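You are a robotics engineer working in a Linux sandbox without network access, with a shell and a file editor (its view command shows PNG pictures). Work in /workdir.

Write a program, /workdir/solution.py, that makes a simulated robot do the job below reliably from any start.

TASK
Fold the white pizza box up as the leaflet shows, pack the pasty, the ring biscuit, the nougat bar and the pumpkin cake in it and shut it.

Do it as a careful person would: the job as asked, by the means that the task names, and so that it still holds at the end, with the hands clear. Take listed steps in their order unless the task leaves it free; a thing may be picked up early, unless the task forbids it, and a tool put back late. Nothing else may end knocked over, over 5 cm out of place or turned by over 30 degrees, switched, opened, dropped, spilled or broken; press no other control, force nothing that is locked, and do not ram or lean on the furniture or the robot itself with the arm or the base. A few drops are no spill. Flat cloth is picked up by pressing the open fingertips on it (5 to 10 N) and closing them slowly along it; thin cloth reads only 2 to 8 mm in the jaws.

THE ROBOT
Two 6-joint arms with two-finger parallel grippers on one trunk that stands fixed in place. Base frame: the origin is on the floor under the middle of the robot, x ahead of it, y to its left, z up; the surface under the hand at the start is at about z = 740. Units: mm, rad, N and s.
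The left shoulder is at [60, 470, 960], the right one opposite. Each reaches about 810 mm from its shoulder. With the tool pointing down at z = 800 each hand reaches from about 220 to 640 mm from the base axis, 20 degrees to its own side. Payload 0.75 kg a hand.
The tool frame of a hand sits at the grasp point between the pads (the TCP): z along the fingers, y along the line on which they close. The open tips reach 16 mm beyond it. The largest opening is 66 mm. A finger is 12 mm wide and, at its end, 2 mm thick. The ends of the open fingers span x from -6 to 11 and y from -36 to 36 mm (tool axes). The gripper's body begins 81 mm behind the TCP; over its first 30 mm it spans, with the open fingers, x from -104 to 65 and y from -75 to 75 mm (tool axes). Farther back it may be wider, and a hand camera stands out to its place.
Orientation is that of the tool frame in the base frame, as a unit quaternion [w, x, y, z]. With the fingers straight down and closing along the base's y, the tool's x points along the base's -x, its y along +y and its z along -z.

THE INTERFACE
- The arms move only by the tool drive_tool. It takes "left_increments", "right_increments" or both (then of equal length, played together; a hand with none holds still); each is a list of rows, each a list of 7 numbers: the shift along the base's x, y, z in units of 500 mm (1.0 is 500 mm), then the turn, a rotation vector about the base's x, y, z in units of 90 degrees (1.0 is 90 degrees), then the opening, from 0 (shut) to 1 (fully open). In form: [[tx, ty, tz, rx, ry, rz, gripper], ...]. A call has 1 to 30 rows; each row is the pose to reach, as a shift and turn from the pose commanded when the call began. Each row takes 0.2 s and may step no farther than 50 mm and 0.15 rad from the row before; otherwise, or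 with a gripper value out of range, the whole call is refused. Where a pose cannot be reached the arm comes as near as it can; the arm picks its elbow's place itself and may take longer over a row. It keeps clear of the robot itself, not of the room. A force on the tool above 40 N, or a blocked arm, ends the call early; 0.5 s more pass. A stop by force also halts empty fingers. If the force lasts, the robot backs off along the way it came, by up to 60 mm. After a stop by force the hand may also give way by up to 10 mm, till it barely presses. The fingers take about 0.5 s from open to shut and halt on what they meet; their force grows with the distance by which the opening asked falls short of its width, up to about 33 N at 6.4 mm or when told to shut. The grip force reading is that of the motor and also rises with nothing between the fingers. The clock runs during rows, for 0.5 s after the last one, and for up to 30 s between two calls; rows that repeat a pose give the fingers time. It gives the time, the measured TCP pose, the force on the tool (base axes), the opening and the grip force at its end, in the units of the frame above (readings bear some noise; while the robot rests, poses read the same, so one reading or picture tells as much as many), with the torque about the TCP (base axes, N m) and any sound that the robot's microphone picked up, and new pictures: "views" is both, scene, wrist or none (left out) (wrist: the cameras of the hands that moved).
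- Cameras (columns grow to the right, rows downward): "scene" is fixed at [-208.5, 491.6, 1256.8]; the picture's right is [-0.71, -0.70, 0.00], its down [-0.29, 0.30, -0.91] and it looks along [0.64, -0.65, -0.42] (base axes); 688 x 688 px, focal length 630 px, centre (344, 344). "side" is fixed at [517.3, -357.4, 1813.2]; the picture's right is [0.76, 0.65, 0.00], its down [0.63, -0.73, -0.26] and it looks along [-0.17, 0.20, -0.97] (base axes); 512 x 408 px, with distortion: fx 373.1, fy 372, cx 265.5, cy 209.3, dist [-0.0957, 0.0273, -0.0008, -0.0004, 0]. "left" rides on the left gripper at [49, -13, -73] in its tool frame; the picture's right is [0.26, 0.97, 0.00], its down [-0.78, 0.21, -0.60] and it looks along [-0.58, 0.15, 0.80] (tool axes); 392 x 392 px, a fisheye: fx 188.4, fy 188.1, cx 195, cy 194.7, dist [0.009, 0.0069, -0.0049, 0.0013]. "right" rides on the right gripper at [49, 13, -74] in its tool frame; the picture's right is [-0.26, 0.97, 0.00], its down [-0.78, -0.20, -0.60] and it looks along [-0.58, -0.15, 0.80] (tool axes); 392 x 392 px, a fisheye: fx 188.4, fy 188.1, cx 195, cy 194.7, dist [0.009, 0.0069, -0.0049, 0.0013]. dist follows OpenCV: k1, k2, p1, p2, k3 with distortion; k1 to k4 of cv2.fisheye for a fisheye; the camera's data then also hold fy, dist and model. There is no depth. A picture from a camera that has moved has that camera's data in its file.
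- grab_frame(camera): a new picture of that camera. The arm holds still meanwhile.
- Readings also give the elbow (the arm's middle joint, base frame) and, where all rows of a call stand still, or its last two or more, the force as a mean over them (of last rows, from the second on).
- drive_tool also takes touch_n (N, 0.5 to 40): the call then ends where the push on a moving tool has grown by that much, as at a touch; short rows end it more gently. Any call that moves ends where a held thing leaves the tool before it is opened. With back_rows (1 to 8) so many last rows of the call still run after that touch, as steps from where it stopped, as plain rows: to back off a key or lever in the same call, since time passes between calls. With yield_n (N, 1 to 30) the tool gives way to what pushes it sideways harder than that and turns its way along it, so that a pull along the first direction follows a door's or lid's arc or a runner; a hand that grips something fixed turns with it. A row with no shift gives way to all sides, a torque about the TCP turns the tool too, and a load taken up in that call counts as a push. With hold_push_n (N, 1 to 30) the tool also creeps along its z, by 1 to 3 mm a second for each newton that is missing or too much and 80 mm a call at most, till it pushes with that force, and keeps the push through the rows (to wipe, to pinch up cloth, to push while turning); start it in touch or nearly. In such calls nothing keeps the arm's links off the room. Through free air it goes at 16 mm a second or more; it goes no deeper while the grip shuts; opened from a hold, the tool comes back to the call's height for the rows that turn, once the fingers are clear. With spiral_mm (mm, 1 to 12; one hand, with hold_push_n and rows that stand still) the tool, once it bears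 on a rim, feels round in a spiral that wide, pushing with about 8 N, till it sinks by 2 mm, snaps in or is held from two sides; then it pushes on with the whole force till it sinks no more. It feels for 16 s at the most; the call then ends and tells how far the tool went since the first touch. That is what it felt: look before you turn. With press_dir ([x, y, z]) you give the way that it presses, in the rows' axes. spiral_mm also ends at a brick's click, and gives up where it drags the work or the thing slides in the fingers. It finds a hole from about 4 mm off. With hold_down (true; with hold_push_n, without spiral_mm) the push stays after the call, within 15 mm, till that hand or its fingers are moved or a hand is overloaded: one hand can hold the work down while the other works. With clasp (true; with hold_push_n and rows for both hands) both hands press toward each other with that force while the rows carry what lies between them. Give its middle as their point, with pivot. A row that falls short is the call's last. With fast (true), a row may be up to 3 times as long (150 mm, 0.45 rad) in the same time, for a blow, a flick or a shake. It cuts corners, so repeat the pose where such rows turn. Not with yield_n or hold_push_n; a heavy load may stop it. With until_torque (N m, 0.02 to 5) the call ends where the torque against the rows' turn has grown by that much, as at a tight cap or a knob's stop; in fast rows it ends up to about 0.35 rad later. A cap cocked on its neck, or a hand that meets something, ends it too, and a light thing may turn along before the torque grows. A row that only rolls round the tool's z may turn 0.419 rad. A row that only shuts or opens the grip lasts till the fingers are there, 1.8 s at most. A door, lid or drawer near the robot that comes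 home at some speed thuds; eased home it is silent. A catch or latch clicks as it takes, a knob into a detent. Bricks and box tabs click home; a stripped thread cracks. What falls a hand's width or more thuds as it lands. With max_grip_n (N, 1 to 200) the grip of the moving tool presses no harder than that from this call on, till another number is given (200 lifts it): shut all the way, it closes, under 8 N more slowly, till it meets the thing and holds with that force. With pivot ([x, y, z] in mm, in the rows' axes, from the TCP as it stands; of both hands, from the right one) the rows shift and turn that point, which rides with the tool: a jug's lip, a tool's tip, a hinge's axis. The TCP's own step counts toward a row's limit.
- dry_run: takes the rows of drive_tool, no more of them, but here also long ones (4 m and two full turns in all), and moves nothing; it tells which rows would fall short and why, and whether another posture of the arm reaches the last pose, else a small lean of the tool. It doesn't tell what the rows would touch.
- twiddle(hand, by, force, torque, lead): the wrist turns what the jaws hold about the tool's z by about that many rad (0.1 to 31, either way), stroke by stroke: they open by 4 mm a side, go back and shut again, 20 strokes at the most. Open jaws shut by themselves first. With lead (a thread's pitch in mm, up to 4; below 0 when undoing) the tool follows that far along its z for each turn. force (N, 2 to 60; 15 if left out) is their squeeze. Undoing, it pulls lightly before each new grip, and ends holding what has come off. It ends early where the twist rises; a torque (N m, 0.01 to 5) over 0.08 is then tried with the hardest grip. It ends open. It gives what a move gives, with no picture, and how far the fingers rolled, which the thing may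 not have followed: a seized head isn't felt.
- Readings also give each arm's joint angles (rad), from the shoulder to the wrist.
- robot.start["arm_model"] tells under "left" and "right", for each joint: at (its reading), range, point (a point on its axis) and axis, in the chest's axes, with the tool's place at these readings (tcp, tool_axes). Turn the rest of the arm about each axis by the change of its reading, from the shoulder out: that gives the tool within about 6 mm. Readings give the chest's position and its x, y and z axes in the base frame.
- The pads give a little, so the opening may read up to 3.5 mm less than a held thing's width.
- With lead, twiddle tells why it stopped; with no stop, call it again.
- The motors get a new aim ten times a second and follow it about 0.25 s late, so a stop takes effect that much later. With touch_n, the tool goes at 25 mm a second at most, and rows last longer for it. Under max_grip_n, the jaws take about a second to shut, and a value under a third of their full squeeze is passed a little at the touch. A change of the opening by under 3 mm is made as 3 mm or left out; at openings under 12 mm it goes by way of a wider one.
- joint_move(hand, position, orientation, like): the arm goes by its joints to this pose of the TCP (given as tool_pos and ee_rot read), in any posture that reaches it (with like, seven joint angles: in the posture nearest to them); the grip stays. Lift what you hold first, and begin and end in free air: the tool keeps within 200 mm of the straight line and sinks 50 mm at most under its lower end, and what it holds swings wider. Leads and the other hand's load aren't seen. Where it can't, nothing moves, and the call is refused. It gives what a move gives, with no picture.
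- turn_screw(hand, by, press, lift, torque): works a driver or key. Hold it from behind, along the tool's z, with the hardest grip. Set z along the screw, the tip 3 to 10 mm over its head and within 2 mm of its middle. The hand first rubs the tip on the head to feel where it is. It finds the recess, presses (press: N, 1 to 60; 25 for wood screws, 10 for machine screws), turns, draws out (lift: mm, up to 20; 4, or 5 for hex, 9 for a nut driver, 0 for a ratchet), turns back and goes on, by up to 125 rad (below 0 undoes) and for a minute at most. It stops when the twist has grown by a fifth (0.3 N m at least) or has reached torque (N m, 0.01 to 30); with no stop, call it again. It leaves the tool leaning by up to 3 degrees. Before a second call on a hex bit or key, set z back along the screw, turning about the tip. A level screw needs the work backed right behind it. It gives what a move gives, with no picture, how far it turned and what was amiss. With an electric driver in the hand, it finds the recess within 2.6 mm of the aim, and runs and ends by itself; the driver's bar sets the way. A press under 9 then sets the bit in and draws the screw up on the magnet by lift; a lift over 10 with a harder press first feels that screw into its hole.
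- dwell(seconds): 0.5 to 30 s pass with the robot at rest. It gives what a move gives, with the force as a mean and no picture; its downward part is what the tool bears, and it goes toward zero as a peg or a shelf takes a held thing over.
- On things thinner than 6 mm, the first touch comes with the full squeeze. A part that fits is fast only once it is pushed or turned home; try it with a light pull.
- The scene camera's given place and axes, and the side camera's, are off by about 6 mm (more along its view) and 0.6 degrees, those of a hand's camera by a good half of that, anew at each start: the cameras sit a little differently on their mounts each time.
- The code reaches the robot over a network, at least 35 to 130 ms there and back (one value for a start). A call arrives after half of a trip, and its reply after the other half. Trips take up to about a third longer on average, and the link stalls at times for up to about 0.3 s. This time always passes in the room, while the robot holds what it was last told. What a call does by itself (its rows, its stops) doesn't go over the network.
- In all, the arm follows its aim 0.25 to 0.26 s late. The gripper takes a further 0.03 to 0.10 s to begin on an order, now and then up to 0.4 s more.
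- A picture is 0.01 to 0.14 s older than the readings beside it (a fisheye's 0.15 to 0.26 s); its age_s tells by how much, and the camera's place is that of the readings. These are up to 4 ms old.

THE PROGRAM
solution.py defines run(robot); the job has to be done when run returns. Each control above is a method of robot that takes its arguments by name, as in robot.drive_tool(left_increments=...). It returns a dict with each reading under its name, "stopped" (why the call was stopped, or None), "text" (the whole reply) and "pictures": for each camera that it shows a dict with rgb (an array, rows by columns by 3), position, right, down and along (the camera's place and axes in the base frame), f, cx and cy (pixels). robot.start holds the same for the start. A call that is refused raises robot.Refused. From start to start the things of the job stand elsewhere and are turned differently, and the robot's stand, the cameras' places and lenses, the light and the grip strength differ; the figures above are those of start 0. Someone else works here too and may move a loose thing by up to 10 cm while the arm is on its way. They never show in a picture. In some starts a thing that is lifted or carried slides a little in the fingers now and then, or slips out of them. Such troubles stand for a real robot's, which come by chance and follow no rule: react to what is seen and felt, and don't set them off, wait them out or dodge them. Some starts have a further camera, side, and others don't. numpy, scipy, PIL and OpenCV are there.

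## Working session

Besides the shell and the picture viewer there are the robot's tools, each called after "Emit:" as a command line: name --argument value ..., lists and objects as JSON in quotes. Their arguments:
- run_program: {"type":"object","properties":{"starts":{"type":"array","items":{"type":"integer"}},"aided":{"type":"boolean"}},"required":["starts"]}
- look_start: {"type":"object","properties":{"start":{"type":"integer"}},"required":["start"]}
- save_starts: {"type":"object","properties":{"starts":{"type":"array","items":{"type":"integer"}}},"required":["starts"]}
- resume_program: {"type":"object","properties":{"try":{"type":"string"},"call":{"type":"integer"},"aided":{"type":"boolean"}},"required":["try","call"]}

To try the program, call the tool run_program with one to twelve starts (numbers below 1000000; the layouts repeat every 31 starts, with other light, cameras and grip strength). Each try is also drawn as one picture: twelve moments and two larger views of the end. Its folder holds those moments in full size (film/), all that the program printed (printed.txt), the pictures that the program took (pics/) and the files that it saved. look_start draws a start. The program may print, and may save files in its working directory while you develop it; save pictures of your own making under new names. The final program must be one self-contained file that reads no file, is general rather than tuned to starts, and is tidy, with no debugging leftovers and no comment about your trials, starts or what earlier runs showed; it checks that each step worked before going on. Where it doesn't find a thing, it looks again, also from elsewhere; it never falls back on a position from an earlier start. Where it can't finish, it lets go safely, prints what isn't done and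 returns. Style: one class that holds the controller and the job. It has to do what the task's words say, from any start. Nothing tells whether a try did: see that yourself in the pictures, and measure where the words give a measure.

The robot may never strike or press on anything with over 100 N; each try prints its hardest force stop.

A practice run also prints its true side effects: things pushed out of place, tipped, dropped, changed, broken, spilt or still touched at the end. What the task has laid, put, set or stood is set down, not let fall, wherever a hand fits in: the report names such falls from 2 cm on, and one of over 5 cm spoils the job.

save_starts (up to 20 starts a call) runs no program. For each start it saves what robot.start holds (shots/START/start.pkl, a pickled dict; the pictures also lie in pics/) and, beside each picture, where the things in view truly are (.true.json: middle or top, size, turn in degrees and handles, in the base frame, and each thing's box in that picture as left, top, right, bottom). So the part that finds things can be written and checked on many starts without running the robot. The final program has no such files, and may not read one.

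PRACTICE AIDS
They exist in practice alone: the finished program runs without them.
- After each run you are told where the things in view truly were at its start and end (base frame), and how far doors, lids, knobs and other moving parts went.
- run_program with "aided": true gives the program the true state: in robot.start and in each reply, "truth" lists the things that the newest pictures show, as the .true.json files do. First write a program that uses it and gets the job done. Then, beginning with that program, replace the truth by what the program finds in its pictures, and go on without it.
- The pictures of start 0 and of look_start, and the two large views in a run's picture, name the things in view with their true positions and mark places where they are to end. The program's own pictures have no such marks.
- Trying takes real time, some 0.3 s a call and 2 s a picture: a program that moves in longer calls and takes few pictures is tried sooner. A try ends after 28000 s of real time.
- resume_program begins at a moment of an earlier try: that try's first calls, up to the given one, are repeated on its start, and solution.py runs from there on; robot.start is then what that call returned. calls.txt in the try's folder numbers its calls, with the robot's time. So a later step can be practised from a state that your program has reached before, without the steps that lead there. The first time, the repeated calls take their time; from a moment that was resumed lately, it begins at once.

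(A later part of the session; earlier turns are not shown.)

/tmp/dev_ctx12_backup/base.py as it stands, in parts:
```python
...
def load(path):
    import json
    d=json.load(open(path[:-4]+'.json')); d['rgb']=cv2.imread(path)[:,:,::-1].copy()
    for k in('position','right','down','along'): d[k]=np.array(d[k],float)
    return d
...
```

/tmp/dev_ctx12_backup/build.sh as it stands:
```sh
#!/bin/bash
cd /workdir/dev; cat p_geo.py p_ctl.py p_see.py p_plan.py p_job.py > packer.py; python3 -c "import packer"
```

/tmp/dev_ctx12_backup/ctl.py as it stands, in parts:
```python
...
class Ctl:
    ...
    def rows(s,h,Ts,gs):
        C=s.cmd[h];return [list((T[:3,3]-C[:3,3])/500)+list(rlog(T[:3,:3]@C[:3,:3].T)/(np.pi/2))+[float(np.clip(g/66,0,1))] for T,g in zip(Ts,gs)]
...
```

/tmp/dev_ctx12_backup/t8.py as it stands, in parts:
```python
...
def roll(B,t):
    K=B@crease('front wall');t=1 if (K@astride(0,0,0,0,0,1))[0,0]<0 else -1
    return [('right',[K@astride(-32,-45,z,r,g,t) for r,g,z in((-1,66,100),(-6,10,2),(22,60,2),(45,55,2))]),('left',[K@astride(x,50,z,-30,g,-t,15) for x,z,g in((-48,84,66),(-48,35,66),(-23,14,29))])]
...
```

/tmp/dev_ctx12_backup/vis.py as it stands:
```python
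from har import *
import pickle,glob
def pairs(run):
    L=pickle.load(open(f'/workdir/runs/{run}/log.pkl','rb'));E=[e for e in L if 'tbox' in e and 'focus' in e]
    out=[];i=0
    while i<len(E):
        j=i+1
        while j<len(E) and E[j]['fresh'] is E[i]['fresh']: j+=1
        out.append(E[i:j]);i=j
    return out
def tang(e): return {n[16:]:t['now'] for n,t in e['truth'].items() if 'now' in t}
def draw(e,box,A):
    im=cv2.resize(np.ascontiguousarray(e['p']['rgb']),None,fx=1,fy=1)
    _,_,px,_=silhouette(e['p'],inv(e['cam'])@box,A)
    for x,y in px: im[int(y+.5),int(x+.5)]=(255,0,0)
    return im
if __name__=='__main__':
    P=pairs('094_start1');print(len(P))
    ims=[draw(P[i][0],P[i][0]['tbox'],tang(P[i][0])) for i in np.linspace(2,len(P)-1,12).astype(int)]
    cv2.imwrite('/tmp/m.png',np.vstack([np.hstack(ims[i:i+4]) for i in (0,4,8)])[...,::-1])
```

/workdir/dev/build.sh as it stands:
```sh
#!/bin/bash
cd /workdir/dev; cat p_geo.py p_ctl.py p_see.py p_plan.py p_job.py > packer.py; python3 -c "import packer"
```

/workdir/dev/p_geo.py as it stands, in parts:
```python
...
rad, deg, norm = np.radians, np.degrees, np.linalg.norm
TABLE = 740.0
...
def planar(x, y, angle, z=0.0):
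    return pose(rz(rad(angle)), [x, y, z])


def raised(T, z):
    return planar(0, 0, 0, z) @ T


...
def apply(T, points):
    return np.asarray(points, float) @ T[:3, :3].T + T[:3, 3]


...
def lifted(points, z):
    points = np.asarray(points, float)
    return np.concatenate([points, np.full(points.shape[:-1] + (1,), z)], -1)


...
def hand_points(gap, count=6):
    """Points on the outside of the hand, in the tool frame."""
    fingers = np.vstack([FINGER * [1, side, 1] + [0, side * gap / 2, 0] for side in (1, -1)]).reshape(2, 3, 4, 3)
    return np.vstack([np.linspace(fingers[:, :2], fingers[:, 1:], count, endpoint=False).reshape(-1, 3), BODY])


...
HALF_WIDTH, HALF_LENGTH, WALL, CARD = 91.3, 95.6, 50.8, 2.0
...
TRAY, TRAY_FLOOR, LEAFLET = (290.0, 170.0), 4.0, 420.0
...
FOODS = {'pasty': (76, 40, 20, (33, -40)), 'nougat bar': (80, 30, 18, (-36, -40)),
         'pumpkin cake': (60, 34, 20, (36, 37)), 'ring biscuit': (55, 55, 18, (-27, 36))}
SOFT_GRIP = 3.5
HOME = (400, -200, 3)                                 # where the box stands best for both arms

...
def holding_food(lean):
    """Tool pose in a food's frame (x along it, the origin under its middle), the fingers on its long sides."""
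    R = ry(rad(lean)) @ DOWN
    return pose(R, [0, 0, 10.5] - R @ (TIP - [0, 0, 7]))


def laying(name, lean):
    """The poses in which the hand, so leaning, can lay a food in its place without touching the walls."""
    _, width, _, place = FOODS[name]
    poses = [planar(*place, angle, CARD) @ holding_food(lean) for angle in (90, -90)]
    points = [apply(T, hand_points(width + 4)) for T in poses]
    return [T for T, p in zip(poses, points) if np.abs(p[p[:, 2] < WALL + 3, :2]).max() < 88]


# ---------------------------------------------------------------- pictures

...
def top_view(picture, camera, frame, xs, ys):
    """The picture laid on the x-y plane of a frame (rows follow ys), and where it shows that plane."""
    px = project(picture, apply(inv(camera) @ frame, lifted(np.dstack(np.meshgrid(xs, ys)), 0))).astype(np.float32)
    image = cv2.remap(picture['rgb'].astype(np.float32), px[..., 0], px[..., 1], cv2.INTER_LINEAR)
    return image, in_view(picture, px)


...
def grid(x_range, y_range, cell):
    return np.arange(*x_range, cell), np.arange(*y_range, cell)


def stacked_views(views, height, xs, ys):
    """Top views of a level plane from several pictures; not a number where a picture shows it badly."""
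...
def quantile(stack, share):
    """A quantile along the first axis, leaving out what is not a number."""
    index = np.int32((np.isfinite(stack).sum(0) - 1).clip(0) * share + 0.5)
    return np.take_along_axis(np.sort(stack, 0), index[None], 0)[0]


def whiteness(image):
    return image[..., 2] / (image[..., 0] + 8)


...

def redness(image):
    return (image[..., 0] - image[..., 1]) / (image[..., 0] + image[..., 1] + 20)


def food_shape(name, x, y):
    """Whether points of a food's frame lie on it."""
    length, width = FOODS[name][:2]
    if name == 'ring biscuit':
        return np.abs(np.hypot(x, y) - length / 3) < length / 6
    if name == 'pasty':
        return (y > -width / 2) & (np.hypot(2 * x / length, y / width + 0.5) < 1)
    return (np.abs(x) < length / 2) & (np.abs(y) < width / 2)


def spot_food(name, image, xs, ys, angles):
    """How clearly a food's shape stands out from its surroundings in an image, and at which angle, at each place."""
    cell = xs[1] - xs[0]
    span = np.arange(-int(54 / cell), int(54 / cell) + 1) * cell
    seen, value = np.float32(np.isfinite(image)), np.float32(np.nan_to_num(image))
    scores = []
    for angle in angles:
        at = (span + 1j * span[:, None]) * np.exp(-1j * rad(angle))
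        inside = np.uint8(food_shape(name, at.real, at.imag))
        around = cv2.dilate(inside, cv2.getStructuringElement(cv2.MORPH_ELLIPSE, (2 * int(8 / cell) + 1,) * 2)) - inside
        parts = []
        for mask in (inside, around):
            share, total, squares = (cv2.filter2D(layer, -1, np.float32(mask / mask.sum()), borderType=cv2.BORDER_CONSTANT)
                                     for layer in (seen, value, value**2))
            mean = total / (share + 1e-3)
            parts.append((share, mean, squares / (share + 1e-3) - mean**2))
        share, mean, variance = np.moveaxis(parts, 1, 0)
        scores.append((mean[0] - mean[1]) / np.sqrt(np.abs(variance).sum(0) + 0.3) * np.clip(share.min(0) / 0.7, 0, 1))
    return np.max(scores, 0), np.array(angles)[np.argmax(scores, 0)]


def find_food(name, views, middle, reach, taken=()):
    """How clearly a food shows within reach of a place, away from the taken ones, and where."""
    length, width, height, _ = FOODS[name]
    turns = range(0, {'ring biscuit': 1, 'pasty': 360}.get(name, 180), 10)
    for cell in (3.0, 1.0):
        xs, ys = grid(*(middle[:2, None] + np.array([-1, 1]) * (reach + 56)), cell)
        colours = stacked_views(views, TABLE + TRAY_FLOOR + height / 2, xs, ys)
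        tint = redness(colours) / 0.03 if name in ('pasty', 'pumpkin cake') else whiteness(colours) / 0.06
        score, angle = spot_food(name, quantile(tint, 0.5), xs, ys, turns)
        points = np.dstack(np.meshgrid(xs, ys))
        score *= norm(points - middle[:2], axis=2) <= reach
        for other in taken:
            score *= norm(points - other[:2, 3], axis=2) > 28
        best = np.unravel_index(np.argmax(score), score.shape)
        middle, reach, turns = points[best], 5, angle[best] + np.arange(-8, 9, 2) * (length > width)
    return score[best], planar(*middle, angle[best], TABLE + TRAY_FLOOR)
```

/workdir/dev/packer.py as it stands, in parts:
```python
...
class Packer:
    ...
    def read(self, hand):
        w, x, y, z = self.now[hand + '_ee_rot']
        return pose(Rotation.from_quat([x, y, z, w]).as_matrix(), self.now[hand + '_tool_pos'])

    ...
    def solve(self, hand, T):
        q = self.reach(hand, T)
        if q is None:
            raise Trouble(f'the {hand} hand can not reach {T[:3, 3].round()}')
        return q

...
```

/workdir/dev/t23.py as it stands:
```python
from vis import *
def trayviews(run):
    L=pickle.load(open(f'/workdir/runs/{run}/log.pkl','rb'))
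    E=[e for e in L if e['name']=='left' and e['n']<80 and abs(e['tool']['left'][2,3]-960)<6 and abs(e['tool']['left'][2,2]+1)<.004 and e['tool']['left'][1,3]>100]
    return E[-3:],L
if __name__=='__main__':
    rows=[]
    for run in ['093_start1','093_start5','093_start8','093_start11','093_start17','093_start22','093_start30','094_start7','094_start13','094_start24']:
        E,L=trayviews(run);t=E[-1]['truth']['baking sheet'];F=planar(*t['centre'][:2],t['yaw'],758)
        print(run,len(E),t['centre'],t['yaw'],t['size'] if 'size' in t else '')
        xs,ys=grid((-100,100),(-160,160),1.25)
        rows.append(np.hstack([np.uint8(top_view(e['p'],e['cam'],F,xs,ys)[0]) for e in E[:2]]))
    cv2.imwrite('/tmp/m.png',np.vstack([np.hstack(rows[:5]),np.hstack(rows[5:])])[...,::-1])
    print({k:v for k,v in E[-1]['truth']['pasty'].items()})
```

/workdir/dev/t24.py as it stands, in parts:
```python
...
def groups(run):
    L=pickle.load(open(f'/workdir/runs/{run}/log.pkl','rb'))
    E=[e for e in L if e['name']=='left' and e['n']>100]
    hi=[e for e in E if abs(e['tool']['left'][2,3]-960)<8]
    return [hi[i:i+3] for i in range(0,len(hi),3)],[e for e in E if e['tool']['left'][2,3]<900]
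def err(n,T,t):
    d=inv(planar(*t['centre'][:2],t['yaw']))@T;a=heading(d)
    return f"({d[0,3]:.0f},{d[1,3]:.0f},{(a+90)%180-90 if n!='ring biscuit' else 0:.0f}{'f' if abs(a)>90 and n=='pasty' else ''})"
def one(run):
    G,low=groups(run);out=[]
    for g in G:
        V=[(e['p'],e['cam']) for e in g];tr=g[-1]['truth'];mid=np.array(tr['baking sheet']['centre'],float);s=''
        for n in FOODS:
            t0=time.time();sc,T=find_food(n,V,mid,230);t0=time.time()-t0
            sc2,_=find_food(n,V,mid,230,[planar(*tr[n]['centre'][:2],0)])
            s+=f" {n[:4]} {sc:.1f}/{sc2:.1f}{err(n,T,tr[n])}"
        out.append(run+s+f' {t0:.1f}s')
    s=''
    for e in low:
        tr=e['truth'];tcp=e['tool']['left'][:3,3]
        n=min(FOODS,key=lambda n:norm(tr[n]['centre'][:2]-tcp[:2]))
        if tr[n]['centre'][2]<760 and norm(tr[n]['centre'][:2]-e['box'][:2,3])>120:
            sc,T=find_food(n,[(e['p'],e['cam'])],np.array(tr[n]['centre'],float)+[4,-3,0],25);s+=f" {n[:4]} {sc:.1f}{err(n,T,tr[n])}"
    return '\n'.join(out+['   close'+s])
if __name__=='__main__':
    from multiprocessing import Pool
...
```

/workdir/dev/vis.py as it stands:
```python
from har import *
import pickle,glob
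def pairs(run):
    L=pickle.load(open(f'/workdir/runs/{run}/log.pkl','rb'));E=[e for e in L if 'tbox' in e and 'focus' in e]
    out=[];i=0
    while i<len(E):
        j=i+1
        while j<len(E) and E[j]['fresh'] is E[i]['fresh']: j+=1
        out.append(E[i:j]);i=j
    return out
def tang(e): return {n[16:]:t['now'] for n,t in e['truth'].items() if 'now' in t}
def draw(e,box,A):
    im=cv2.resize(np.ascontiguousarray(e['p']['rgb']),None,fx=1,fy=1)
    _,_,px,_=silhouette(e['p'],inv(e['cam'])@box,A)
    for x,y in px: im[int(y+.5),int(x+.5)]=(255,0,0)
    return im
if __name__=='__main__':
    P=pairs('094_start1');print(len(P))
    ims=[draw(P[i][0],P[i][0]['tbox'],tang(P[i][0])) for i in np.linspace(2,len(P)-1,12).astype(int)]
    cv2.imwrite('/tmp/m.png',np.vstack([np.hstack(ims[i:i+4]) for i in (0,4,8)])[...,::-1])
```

```bash
cd /workdir/dev; cat > t25.py <<'EOF'
from t24 import *
cols=[]
for run in '093_start1 093_start11 093_start17 094_start5 094_start7 094_start8 094_start30'.split():
    G,low=groups(run);g=G[0];t=g[-1]['truth']['baking sheet'];F=planar(*t['centre'][:2],t['yaw'],754)
    xs,ys=grid((-110,110),(-160,160),1.25);st=[]
    for e in g:
        im,ok=top_view(e['p'],e['cam'],F,xs,ys);st.append(np.where(ok[...,None],im,np.nan))
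    st=np.array(st);g3=lambda a:np.dstack([np.clip(np.nan_to_num(quantile(a,.5)),0,255)]*3)
    cols.append(np.vstack([np.nan_to_num(quantile(st,.5)),g3(redness(st)*700),g3(whiteness(st)*280),g3((st[...,0]-st[...,1])*2)]))
cv2.imwrite('/tmp/m.png',np.uint8(np.hstack(cols))[...,::-1])
EOF
python3 t25.py
```

```text
(no output)
```

View /tmp/m.png

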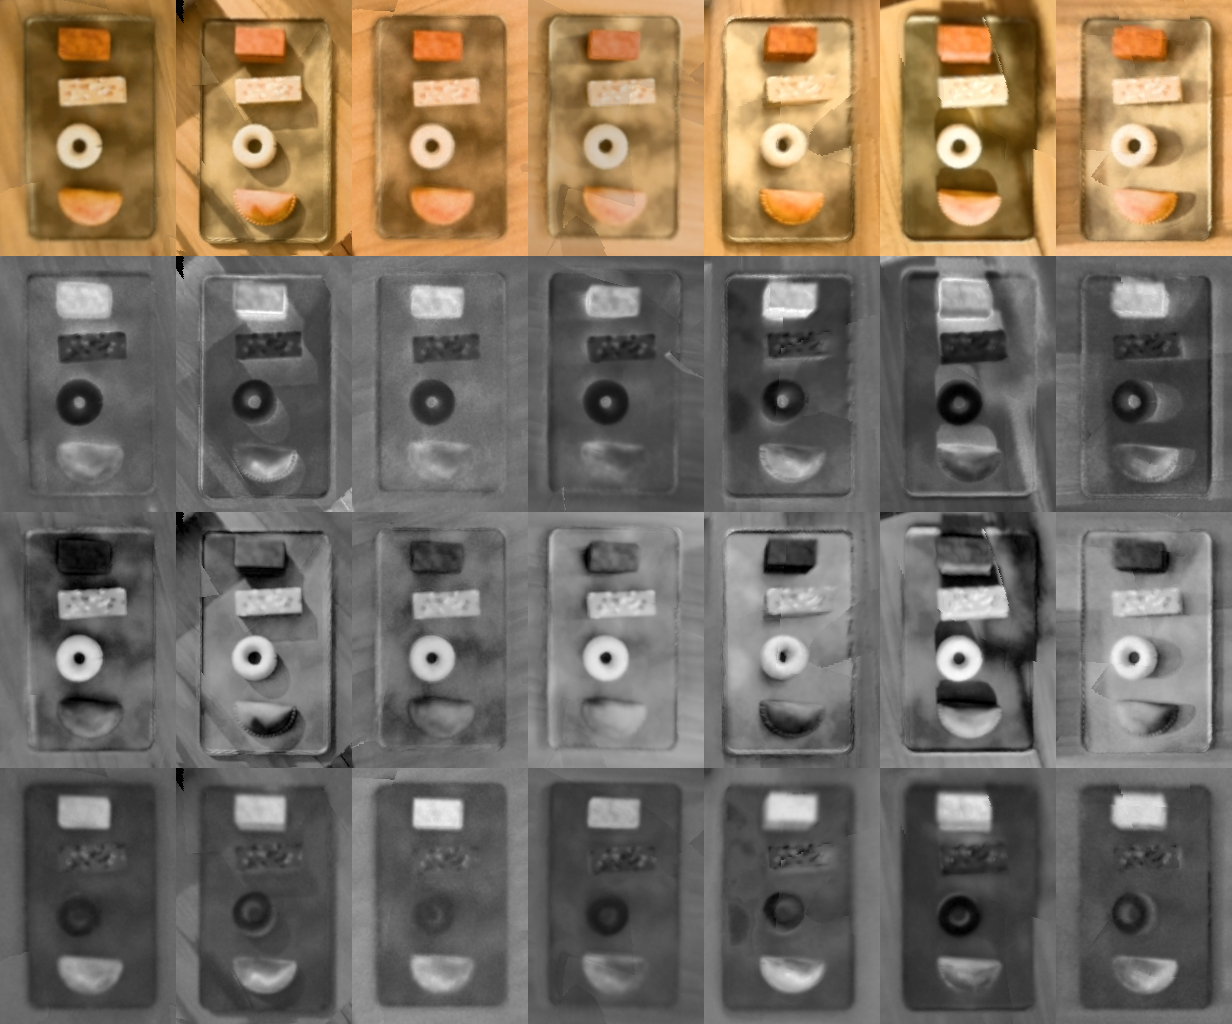

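```bash
cd /workdir/dev; cat > t26.py <<'EOF'
from t24 import *
data={n:[] for n in FOODS}
for run in '093_start1 093_start11 093_start17 094_start5 094_start7 094_start8 094_start30 092_start3'.split()+[p.split('/')[-1] for p in glob.glob('/workdir/runs/090_*')]:
    L=pickle.load(open(f'/workdir/runs/{run}/log.pkl','rb'))
    for e in L:
        if e['name']!='left' or (e['n']<100 and not run.startswith('090')): continue
        for n in FOODS:
            t=e['truth'].get(n)
            if not t or t['centre'][2]>760 or norm(np.array(t['centre'])-e['truth']['baking sheet']['centre'])>150: continue
            if np.hypot(*(e['cam'][:2,3]-t['centre'][:2]))>.8*(e['cam'][2,3]-750): continue
            xs,ys=grid((-64,64),(-50,50),2.);im,ok=top_view(e['p'],e['cam'],planar(*t['centre'][:2],t['yaw'],754),xs,ys)
            m=np.uint8(food_shape(n,*np.meshgrid(xs,ys)));K=lambda r:cv2.getStructuringElement(2,(r,r))
            if ok[m>0].mean()<.9: continue
            im=np.nan_to_num(im);best=None
            f=im[...,0]-im[...,1] if n[0]=='p' else im[...,2]
            for dx in range(-5,6):
                for dy in range(-5,6):
                    mm=np.roll(m,(dy,dx),(0,1));s=f[mm>0].mean()
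                    if best is None or s>best[0]: best=(s,mm)
            m=best[1];i=(cv2.erode(m,K(3))>0)&ok;o=(cv2.dilate(m,K(11))>cv2.dilate(m,K(3)))&ok
            data[n].append((im[i].mean(0)-im[o].mean(0),np.cov(im[i].T)+np.cov(im[o].T),im[i].mean(0)))
for n,d in data.items():
    D=np.array([x[0] for x in d]);C=np.array([x[1] for x in d]);w=np.linalg.solve(C.mean(0)+np.cov(D.T),D.mean(0));w/=np.abs(w).max()
    for w in (w,[1,-1,0],[0,0,1]):
        w=np.array(w,float);print(n,len(d),w.round(2).tolist(),'contrast',np.percentile(D@w,[2,50,98]).round(0),'d',np.percentile(D@w/np.sqrt(C@w@w),[2,10,50]).round(1))
    M=np.array([x[2] for x in d]);print('   G/R',np.percentile(M[:,1]/M[:,0],[1,50,99]).round(2).tolist())
EOF
python3 t26.py
```

```text
Traceback (most recent call last):
  File "/workdir/dev/t26.py", line 9, in <module>
    if not t or t['centre'][2]>760 or norm(np.array(t['centre'])-e['truth']['baking sheet']['centre'])>150: continue
                                                                 ~~~~~~~~~~^^^^^^^^^^^^^^^^
KeyError: 'baking sheet'
```

```bash
cd /workdir/dev; sed -i "s/if not t or t\['centre'\]\[2\]>760/if not t or 'baking sheet' not in e['truth'] or t['centre'][2]>760/" t26.py; python3 t26.py
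```

```text
pasty 79 [0.81, -1.0, 0.25] contrast [15. 25. 37.] d [1.5 1.9 2.4]
pasty 79 [1.0, -1.0, 0.0] contrast [18. 32. 51.] d [1.2 1.7 2.2]
pasty 79 [0.0, 0.0, 1.0] contrast [-24.  25.  66.] d [-0.5 -0.2  0.5]
   G/R [0.59, 0.68, 0.76]
nougat bar 81 [0.59, -1.0, 0.62] contrast [11. 23. 33.] d [1.4 2.6 3.8]
nougat bar 81 [1.0, -1.0, 0.0] contrast [-15.  -1.  21.] d [-1.4 -0.8 -0.1]
nougat bar 81 [0.0, 0.0, 1.0] contrast [ 54.  95. 141.] d [1.3 1.9 2.9]
   G/R [0.76, 0.86, 0.94]
pumpkin cake 74 [0.86, -1.0, 0.17] contrast [34. 47. 58.] d [2.1 2.6 5.2]
pumpkin cake 74 [1.0, -1.0, 0.0] contrast [43. 59. 73.] d [2.2 2.7 5. ]
pumpkin cake 74 [0.0, 0.0, 1.0] contrast [-48.  -2.  47.] d [-1.1 -0.9 -0.1]
   G/R [0.5, 0.56, 0.63]
ring biscuit 108 [0.39, -1.0, 0.87] contrast [27. 38. 54.] d [2.1 2.5 4. ]
ring biscuit 108 [1.0, -1.0, 0.0] contrast [-27. -10.   6.] d [-3.4 -2.6 -1.4]
ring biscuit 108 [0.0, 0.0, 1.0] contrast [ 88. 129. 169.] d [1.7 2.1 3.7]
   G/R [0.83, 0.91, 0.99]
```

```bash
cd /workdir/dev; python3 - <<'EOF'
s=open('p_geo.py').read()
a=s.index('def redness(');b=s.index('def food_shape(')
s=s[:a]+s[b:]
s=s.replace('''        colours = stacked_views(views, TABLE + TRAY_FLOOR + height / 2, xs, ys)
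        tint = redness(colours) / 0.03 if name in ('pasty', 'pumpkin cake') else whiteness(colours) / 0.06
''','''        tint = stacked_views(views, TABLE + TRAY_FLOOR + height / 2, xs, ys) @ TINTS[name]
''').replace("np.abs(variance).sum(0) + 0.3)","np.abs(variance).sum(0) + 100)")
s=s.replace('''SOFT_GRIP = 3.5
''','''# Weights of red, green and blue that set each food off from the tray; the most telling ones come first.
TINTS = {'pumpkin cake': (0.86, -1, 0.17), 'ring biscuit': (0.39, -1, 0.87), 'nougat bar': (0.59, -1, 0.62),
         'pasty': (0.81, -1, 0.25)}
SOFT_GRIP = 3.5
''')
open('p_geo.py','w').write(s)
s=open('t24.py').read()
s=s.replace("""        for n in FOODS:
            t0=time.time();sc,T=find_food(n,V,mid,230);t0=time.time()-t0
            sc2,_=find_food(n,V,mid,230,[planar(*tr[n]['centre'][:2],0)])""","""        tk=[]
        for n in TINTS:
            t0=time.time();sc,T=find_food(n,V,mid,230,tk);t0=time.time()-t0
            sc2,_=find_food(n,V,mid,230,tk+[planar(*tr[n]['centre'][:2],0)]);tk.append(T)""")
open('t24.py','w').write(s)
EOF
./build.sh; python3 t24.py
```

```text
093_start1 pump 1.9/1.2(-1,-2,0) ring 2.4/0.5(-1,1,0) noug 1.6/1.1(-1,-1,-1) past 1.7/0.5(1,2,2) 0.4s
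   close pump 2.5(-2,-0,0) noug 1.3(-7,-0,-1) ring 1.8(-2,2,0) past 2.1(-0,2,2)
093_start11 pump 2.2/1.1(-1,-4,-1) ring 1.9/0.5(-1,-1,0) noug 2.0/1.2(-1,-4,0) past 1.4/0.8(-1,0,1) 0.4s
   close past 1.5(-1,0,-1) ring 1.7(-1,-2,0) noug 2.2(1,-0,0) pump 2.8(1,-0,-1)
093_start17 pump 2.7/1.2(1,1,0) ring 2.5/0.6(2,0,0) noug 2.0/1.1(1,1,-1) past 1.5/0.6(1,-0,-2) 0.4s
   close pump 3.0(2,1,0) noug 1.7(0,1,-1) ring 2.2(1,1,0) past 1.8(1,4,2)
094_start1 pump 1.9/1.1(-1,-2,0) ring 2.3/0.5(-2,2,0) noug 1.6/1.0(-2,-1,-1) past 1.7/0.5(2,2,-0) 0.4s
   close pump 2.6(-2,-0,0) noug 1.4(-8,-1,-1) ring 1.9(-1,2,0) past 2.0(-2,2,2)
094_start5 pump 2.2/1.1(1,-1,0) ring 2.2/0.6(-0,1,0) noug 1.4/0.9(2,1,1) past 1.1/0.6(-10,4,24) 0.4s
   close pump 2.5(2,1,0) noug 1.7(-1,-0,1) ring 2.3(-0,1,0) past 1.6(-3,4,8)
094_start7 pump 2.2/1.1(2,-6,1) ring 1.6/0.5(3,-2,0) noug 0.9/0.9(-8,137,6) past 0.7/0.6(-24,-4,11f) 0.4s
   close past 1.8(1,1,1) ring 2.6(1,-1,0) noug 1.8(1,-0,0) pump 2.7(-1,-2,1)
094_start8 pump 1.5/1.2(-1,-5,1) ring 2.8/0.6(0,1,0) noug 1.3/1.3(-12,146,6) past 0.7/0.7(99,-66,-87) 0.4s
   close pump 2.6(-1,-1,-1) noug 1.9(0,0,0) ring 2.0(-0,2,0) past 1.6(-1,3,1)
094_start30 pump 2.0/1.2(-3,-4,-1) ring 1.6/0.6(-4,-1,0) noug 1.5/0.9(-5,-3,0) past 1.4/0.5(1,-1,1) 0.4s
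   close past 1.9(0,0,1) ring 1.8(-3,-1,0) noug 1.8(-3,0,0) pump 2.8(-1,1,1)
```

```bash
cd /workdir/dev; cat > t27.py <<'EOF'
from t24 import *
cols=[];data={n:[] for n in FOODS}
for run in '093_start1 093_start11 093_start17 094_start5 094_start7 094_start8 094_start30'.split():
    L=pickle.load(open(f'/workdir/runs/{run}/log.pkl','rb'))
    ins=lambda e:all(n in e['truth'] and norm(e['truth'][n]['centre'][:2]-e.get('tbox',e['box'])[:2,3])<100 for n in FOODS)
    a=[e for e in L if e['name']=='left'][-1];b=[e for e in L if 'focus' in e and ins(e)][:2]
    xs,ys=grid((-100,100),(-100,100),1.);col=[]
    for e in [a]+b[:1]:
        im,ok=top_view(e['p'],e['cam'],raised(e.get('tbox',e['box']),12),xs,ys);im=np.nan_to_num(im)
        col+=[im,np.dstack([np.clip((im[...,0]-im[...,2])*2.5,0,255)]*3)]
    cols.append(np.vstack(col+[col[0]*0]*(4-len(col))))
cv2.imwrite('/tmp/m.png',np.uint8(np.hstack(cols))[...,::-1])
EOF
python3 t27.py
```

```text
(no output)
```

View /tmp/m.png

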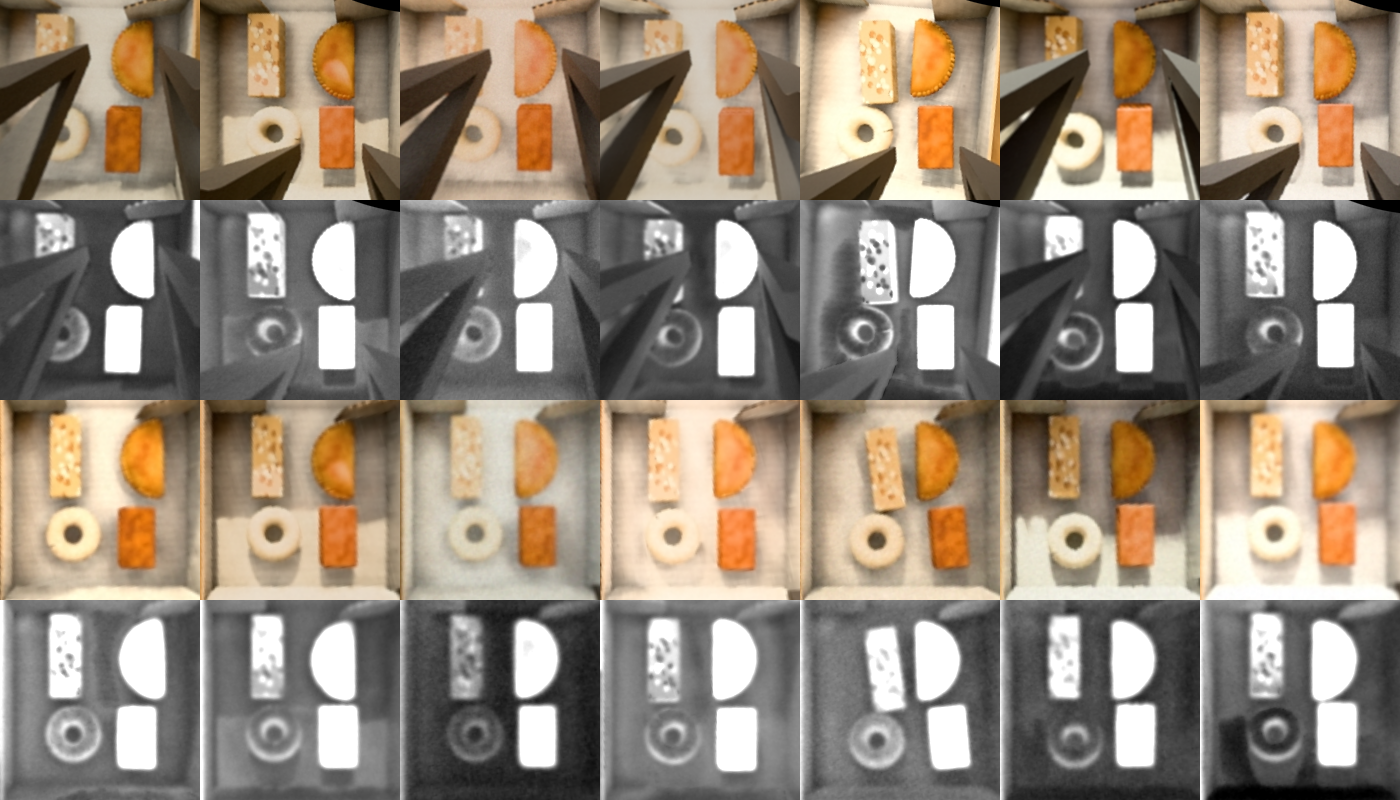

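```bash
cd /workdir/dev; python3 - <<'EOF'
s=open('p_geo.py').read()
a=s.index('def spot_food(')
s=s[:a]+'''def food_masks(name, angle, cell, boxed):
    """A food's shape on a small grid, then the parts of its surroundings from which it has to stand out."""
    span = np.arange(-int(54 / cell), int(54 / cell) + 1) * cell
    at = (span + 1j * span[:, None]) * np.exp(-1j * rad(angle))
    inside = np.uint8(food_shape(name, at.real, at.imag))
    around = cv2.dilate(inside, cv2.getStructuringElement(cv2.MORPH_ELLIPSE, (2 * int(8 / cell) + 1,) * 2)) - inside
    if name == 'ring biscuit':
        return [inside, np.abs(at) < 8] + [around * (np.abs(at) > 20)] * (not boxed)
    return [inside, around * (at.imag + at.real / 3 > 0), around * (at.imag + at.real / 3 < 0)]


def standing_out(image, masks):
    """At each place, how far an image is higher under the first mask than under all others, against its grain."""
    seen, value, parts = np.float32(np.isfinite(image)), np.float32(np.nan_to_num(image)), []
    for mask in masks:
        share, total, squares = (cv2.filter2D(layer, -1, np.float32(mask / mask.sum()), borderType=cv2.BORDER_CONSTANT)
                                 for layer in (seen, value, value**2))
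        mean = total / (share + 1e-3)
        parts.append((share, mean, np.abs(squares / (share + 1e-3) - mean**2)))
    share, mean, variance = np.moveaxis(parts, 1, 0)
    contrast = mean[0] - (mean[1:].max(0) + mean[1:].mean(0)) / 2
    return contrast / np.sqrt(variance[0] + variance[1:].mean(0) + 100) * np.clip(share.min(0) / 0.5, 0, 1)


def find_food(name, views, middle, reach, taken, boxed=False):
    """How clearly a food shows within reach of a place and away from the taken ones, and where it lies."""
    length, width, height, _ = FOODS[name]
    turns = np.arange(0, {'ring biscuit': 1, 'pasty': 360}.get(name, 180), 10)
    weights = TINTS[name] if not boxed else (0.4, 0, -0.4) if length > width else (0.2, 0.2, 0.2)
    for cell in (3.0, 1.0):
        xs, ys = grid(*(middle[:2, None] + np.array([-1, 1]) * (reach + 56)), cell)
        tint = quantile(stacked_views(views, TABLE + TRAY_FLOOR + height / 2, xs, ys) @ weights, 0.5)
        points = np.dstack(np.meshgrid(xs, ys))
        allowed = np.all([norm(points - middle[:2], axis=2) <= reach]
                         + [norm(points - other[:2, 3], axis=2) > 28 for other in taken], 0)
        scores = np.array([standing_out(tint, food_masks(name, turn, cell, boxed)) * allowed for turn in turns])
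        best = np.unravel_index(np.argmax(scores), scores.shape)
        middle, reach, turn = points[best[1:]], 5, turns[best[0]]
        turns = turn + np.arange(-8, 9, 2) * (length > width)
    return scores[best], planar(*middle, turn, TABLE)
'''
old=s[s.index('def laying('):s.index('# ---------------------------------------------------------------- pictures')]
s=s.replace(old,'''def laying(name, lean, place):
    """The poses in which the hand, so leaning, can lay a food at a place in the box without touching the walls."""
    poses = [planar(*place, angle, CARD) @ holding_food(lean) for angle in (90, -90)]
    points = [apply(T, hand_points(FOODS[name][1] + 4)) for T in poses]
    return [T for T, p in zip(poses, points) if np.abs(p[p[:, 2] < WALL + 3, :2]).max() < 88]


def free_places(name, packed):
    """Places in the box that leave room for a food and the fingers, beginning with those next to its own."""
    length, width, _, own = FOODS[name]
    places = np.array(own) + sorted(product(range(-96, 97, 6), repeat=2), key=norm)
    free = (np.abs(places) < [78 - width / 2, 84 - length / 2]).all(1)
    for other, T in packed.items():
        points = np.array(list(product(range(-40, 41, 4), repeat=2)))
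        points = apply(T, lifted(points[food_shape(other, *points.T)], 0))[:, :2]
        free &= (np.abs(points - places[:, None]) > [width / 2 + 11, length / 2 + 3]).any(2).all(1)
    return places[free]


''')
s=s.replace('''SOFT_GRIP = 3.5
''','''SOFT_GRIP = 3.5
CLEARLY = 0.9                                         # how well a food has to stand out to count as seen
''')
open('p_geo.py','w').write(s)
s=open('t24.py').read()
s=s.replace("    return '\\n'.join(out+['   close'+s])","""    L=pickle.load(open(f'/workdir/runs/{run}/log.pkl','rb'));b=''
    ins=lambda e:all(n in e['truth'] and norm(e['truth'][n]['centre'][:2]-e.get('tbox',e['box'])[:2,3])<100 for n in FOODS)
    g=[e for e in L if 'focus' in e and ins(e)][:2];h=[e for e in L if 'focus' in e and not ins(e) and e['angles'].get('back wall',0)>9][-2:]
    tk=[]
    for n in TINTS:
        if g: sc,T=find_food(n,[(e['p'],e['cam']) for e in g],g[0]['tbox'][:3,3],70,tk,True);tk.append(T);b+=f" {n[:4]} {sc:.1f}{err(n,T,g[0]['truth'][n])}"
        b+=f" [{find_food(n,[(e['p'],e['cam']) for e in h],h[0]['tbox'][:3,3],70,[],True)[0]:.1f}]"
    return '\\n'.join(out+['   close'+s,'   boxed'+b])""")
open('t24.py','w').write(s)
EOF
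./build.sh; python3 t24.py
```

```text
multiprocessing.pool.RemoteTraceback: 
"""
Traceback (most recent call last):
  File "/workdir/dev/t24.py", line 28, in one
    sc,T=find_food(n,[(e['p'],e['cam'])],np.array(tr[n]['centre'],float)+[4,-3,0],25);s+=f" {n[:4]} {sc:.1f}{err(n,T,tr[n])}"
         ~~~~~~~~~^^^^^^^^^^^^^^^^^^^^^^^^^^^^^^^^^^^^^^^^^^^^^^^^^^^^^^^^^^^^^^^^^^^
TypeError: find_food() missing 1 required positional argument: 'taken'
"""

The above exception was the direct cause of the following exception:

Traceback (most recent call last):
  File "/workdir/dev/t24.py", line 39, in <module>
    for s in Pool(2).map(one,'093_start1 093_start11 093_start17 094_start1 094_start5 094_start7 094_start8 094_start30'.split()): print(s)
             ~~~~~~~~~~~^^^^^^^^^^^^^^^^^^^^^^^^^^^^^^^^^^^^^^^^^^^^^^^^^^^^^^^^^^^^^^^^^^^^^^^^^^^^^^^^^^^^^^^^^^^^^^^^^^^^^^^^^^
TypeError: find_food() missing 1 required positional argument: 'taken'
```

```bash
cd /workdir/dev; sed -i 's/+\[4,-3,0\],25)/+[4,-3,0],25,[])/' t24.py; python3 t24.py
```

```text
093_start1 pump 1.9/1.2(-1,-2,0) ring 2.6/0.3(-1,1,0) noug 1.6/1.1(-1,0,-1) past 1.7/0.5(1,2,2) 0.6s
   close pump 2.4(-2,-0,0) noug 1.2(-2,-1,-1) ring 2.1(-2,2,0) past 2.1(-0,2,2)
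   boxed pump 2.8(0,1,-1) [0.2] ring 4.3(-0,1,0) [0.6] noug 1.8(-1,-0,-1) [0.2] past 2.7(1,3,-1) [0.2]
093_start11 pump 2.1/1.0(-1,-4,-1) ring 2.1/0.3(-1,-1,0) noug 2.0/1.1(-1,-4,0) past 1.4/0.8(-2,-1,-1) 0.6s
   close past 1.4(-1,0,-1) ring 1.8(-1,-2,0) noug 2.2(0,0,0) pump 2.8(1,-0,-1)
   boxed pump 2.5(1,-0,0) [0.2] ring 4.4(-0,-1,0) [0.8] noug 1.6(-0,-0,0) [0.2] past 2.4(1,3,-2) [0.2]
093_start17 pump 2.7/1.1(1,1,0) ring 2.6/0.3(1,1,0) noug 1.9/1.0(1,1,-1) past 1.5/0.6(0,0,-0) 0.6s
   close pump 3.0(2,1,0) noug 1.7(2,2,-1) ring 2.5(1,1,0) past 1.8(-0,4,4)
   boxed pump 2.8(0,-1,0) [0.2] ring 3.7(-0,2,0) [0.1] noug 1.1(0,-1,0) [0.2] past 1.9(-0,2,-0) [0.2]
094_start1 pump 1.9/1.1(-0,-1,0) ring 2.5/0.3(-2,2,0) noug 1.6/1.0(-1,0,-1) past 1.7/0.5(2,2,-0) 0.6s
   close pump 2.6(-2,-0,0) noug 1.3(-6,-1,-1) ring 2.1(-2,2,0) past 2.0(-2,2,2)
   boxed pump 2.7(0,1,0) [0.2] ring 4.4(-1,1,0) [0.6] noug 1.9(1,-0,0) [0.2] past 2.6(3,2,-3) [0.2]
094_start5 pump 2.2/1.0(1,-1,0) ring 2.4/0.3(-0,1,0) noug 1.3/0.9(2,1,1) past 1.1/0.6(-10,4,24) 0.6s
   close pump 2.5(2,1,0) noug 1.7(0,0,1) ring 2.7(0,0,0) past 1.6(-2,3,6)
   boxed pump 2.4(0,1,-2) [0.3] ring 4.3(0,-0,0) [0.1] noug 1.2(1,-1,-2) [0.3] past 2.2(-1,0,1) [0.3]
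094_start7 pump 2.2/1.1(2,-6,1) ring 1.8/0.4(3,-2,0) noug 0.8/0.8(-7,137,4) past 0.7/0.6(-23,-2,11f) 0.6s
   close past 1.8(1,1,1) ring 2.8(1,-1,0) noug 1.8(-1,-1,0) pump 2.7(-1,-2,1)
   boxed pump 2.9(-0,0,0) [0.2] ring 4.9(-0,-1,0) [0.7] noug 1.8(-0,0,1) [0.2] past 2.8(-0,1,-0) [0.2]
094_start8 pump 1.5/1.1(-1,-6,1) ring 3.0/0.3(0,1,0) noug 1.3/1.3(-12,147,4) past 0.6/0.6(77,-294,-3f) 0.6s
   close pump 2.5(0,0,-1) noug 1.8(0,0,0) ring 2.1(-0,2,0) past 1.6(0,3,-1)
   boxed pump 2.4(-1,-0,0) [0.1] ring 4.7(-1,1,0) [0.8] noug 2.1(-1,-0,0) [0.1] past 2.4(-1,1,-0) [0.1]
094_start30 pump 1.9/1.1(-2,-4,-3) ring 1.9/0.4(-3,-1,0) noug 1.5/0.8(-6,-3,0) past 1.4/0.5(1,-1,1) 0.7s
   close past 1.9(0,0,1) ring 2.1(-3,-1,0) noug 1.7(-3,0,0) pump 2.8(-1,1,1)
   boxed pump 2.5(0,-0,1) [0.2] ring 4.3(-2,-0,0) [0.9] noug 1.5(-3,0,0) [0.3] past 2.7(1,1,-0) [0.2]
```

```bash
cd /workdir/dev; sed -i 's/else (0.2, 0.2, 0.2)/else (0.1, 0.1, 0.1)/' p_geo.py; ./build.sh; cat > t28.py <<'EOF'
from t24 import *
import t23,packer
def sets():
    out=[]
    for f in sorted(glob.glob('/workdir/runs/09[0-4]_*')):
        run=f.split('/')[-1];L=pickle.load(open(f+'/log.pkl','rb'))
        hi=[e for e in L if e['name']=='left' and abs(e['tool']['left'][2,3]-960)<14 and e['tool']['left'][2,2]<-.995 and e['tool']['left'][1,3]>100]
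        k=run.split('_')[1]
        if len(hi)>=3 and k not in [o[0] for o in out]: out.append((k,[(e['p'],e['cam']) for e in hi[-3:]],hi[-1]['truth']))
    return out
def ev(a):
    k,V,tr=a;mid=np.array(tr['baking sheet']['centre'],float);tk=[];s=k
    for n in ORDER:
        sc,T=find_food(n,V,mid,165,tk);sc2,_=find_food(n,V,mid,165,tk+[planar(*tr[n]['centre'][:2],0)]);tk.append(T)
        s+=f" {n[:4]} {sc:.1f}/{sc2:.1f}"+('!' if norm(T[:2,3]-tr[n]['centre'][:2])>16 else '')
    return s
ORDER=list(TINTS)
if __name__=='__main__':
    from multiprocessing import Pool
    S=sets();pickle.dump(S,open('/tmp/S.pkl','wb'))
    for s in Pool(2).map(ev,S): print(s)
EOF
python3 t28.py
```

```text
start0 pump 2.2/1.2 ring 2.7/0.3 noug 1.7/0.8 past 1.8/0.5
start11 pump 2.2/1.0 ring 2.1/0.4 noug 1.9/1.1 past 1.3/0.6
start13 pump 1.9/1.1 ring 2.3/0.3 noug 1.9/1.0 past 1.3/0.6
start17 pump 2.6/1.0 ring 2.7/0.3 noug 1.9/1.1 past 1.3/0.8
start20 pump 1.9/1.2! ring 2.5/0.3 noug 1.6/0.9 past 1.6/0.7
start23 pump 2.1/1.0 ring 2.3/0.5 noug 1.3/1.3! past 0.8/0.8!
start24 pump 2.4/1.3 ring 2.5/0.3 noug 1.8/0.9 past 2.0/0.7
start27 pump 2.6/1.3 ring 1.7/0.4 noug 2.2/0.9 past 1.4/0.7
start29 pump 1.5/1.3 ring 2.1/0.3 noug 1.4/0.9 past 1.5/0.6
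start3 pump 2.3/1.1 ring 2.0/0.3 noug 1.1/0.8 past 1.1/0.6
start30 pump 1.9/1.0 ring 1.8/0.4 noug 1.3/0.8 past 1.2/0.5
start7 pump 2.0/1.2 ring 1.7/0.4 noug 1.1/0.7 past 1.6/0.6
start1 pump 2.0/1.1 ring 2.6/0.3 noug 1.6/1.0 past 1.6/0.5
start22 pump 2.1/1.2 ring 2.8/0.3 noug 1.9/1.0 past 1.6/0.7
start5 pump 2.5/1.0 ring 2.5/0.3 noug 1.4/0.8 past 1.1/0.6
start8 pump 1.4/1.1 ring 2.7/0.3 noug 1.3/1.3! past 0.5/0.5!
```

```bash
cd /workdir/dev; cat > t29.py <<'EOF'
from t24 import *
S={s[0]:s for s in pickle.load(open('/tmp/S.pkl','rb'))};rows=[]
for k in('start8','start23','start3'):
    _,V,tr=S[k];t=tr['baking sheet'];xs,ys=grid((-110,110),(-160,160),1.25);row=[]
    for p,c in V:
        im,ok=top_view(p,c,planar(*t['centre'][:2],t['yaw'],754),xs,ys);im=np.nan_to_num(im)*(.5+.5*ok[...,None])
        row+=[im,np.dstack([np.clip(im@TINTS['pasty']*3,0,255)]*3)]
    rows.append(np.hstack(row))
cv2.imwrite('/tmp/m.png',np.uint8(np.vstack(rows))[...,::-1])
EOF
python3 t29.py
```

```text
(no output)
```

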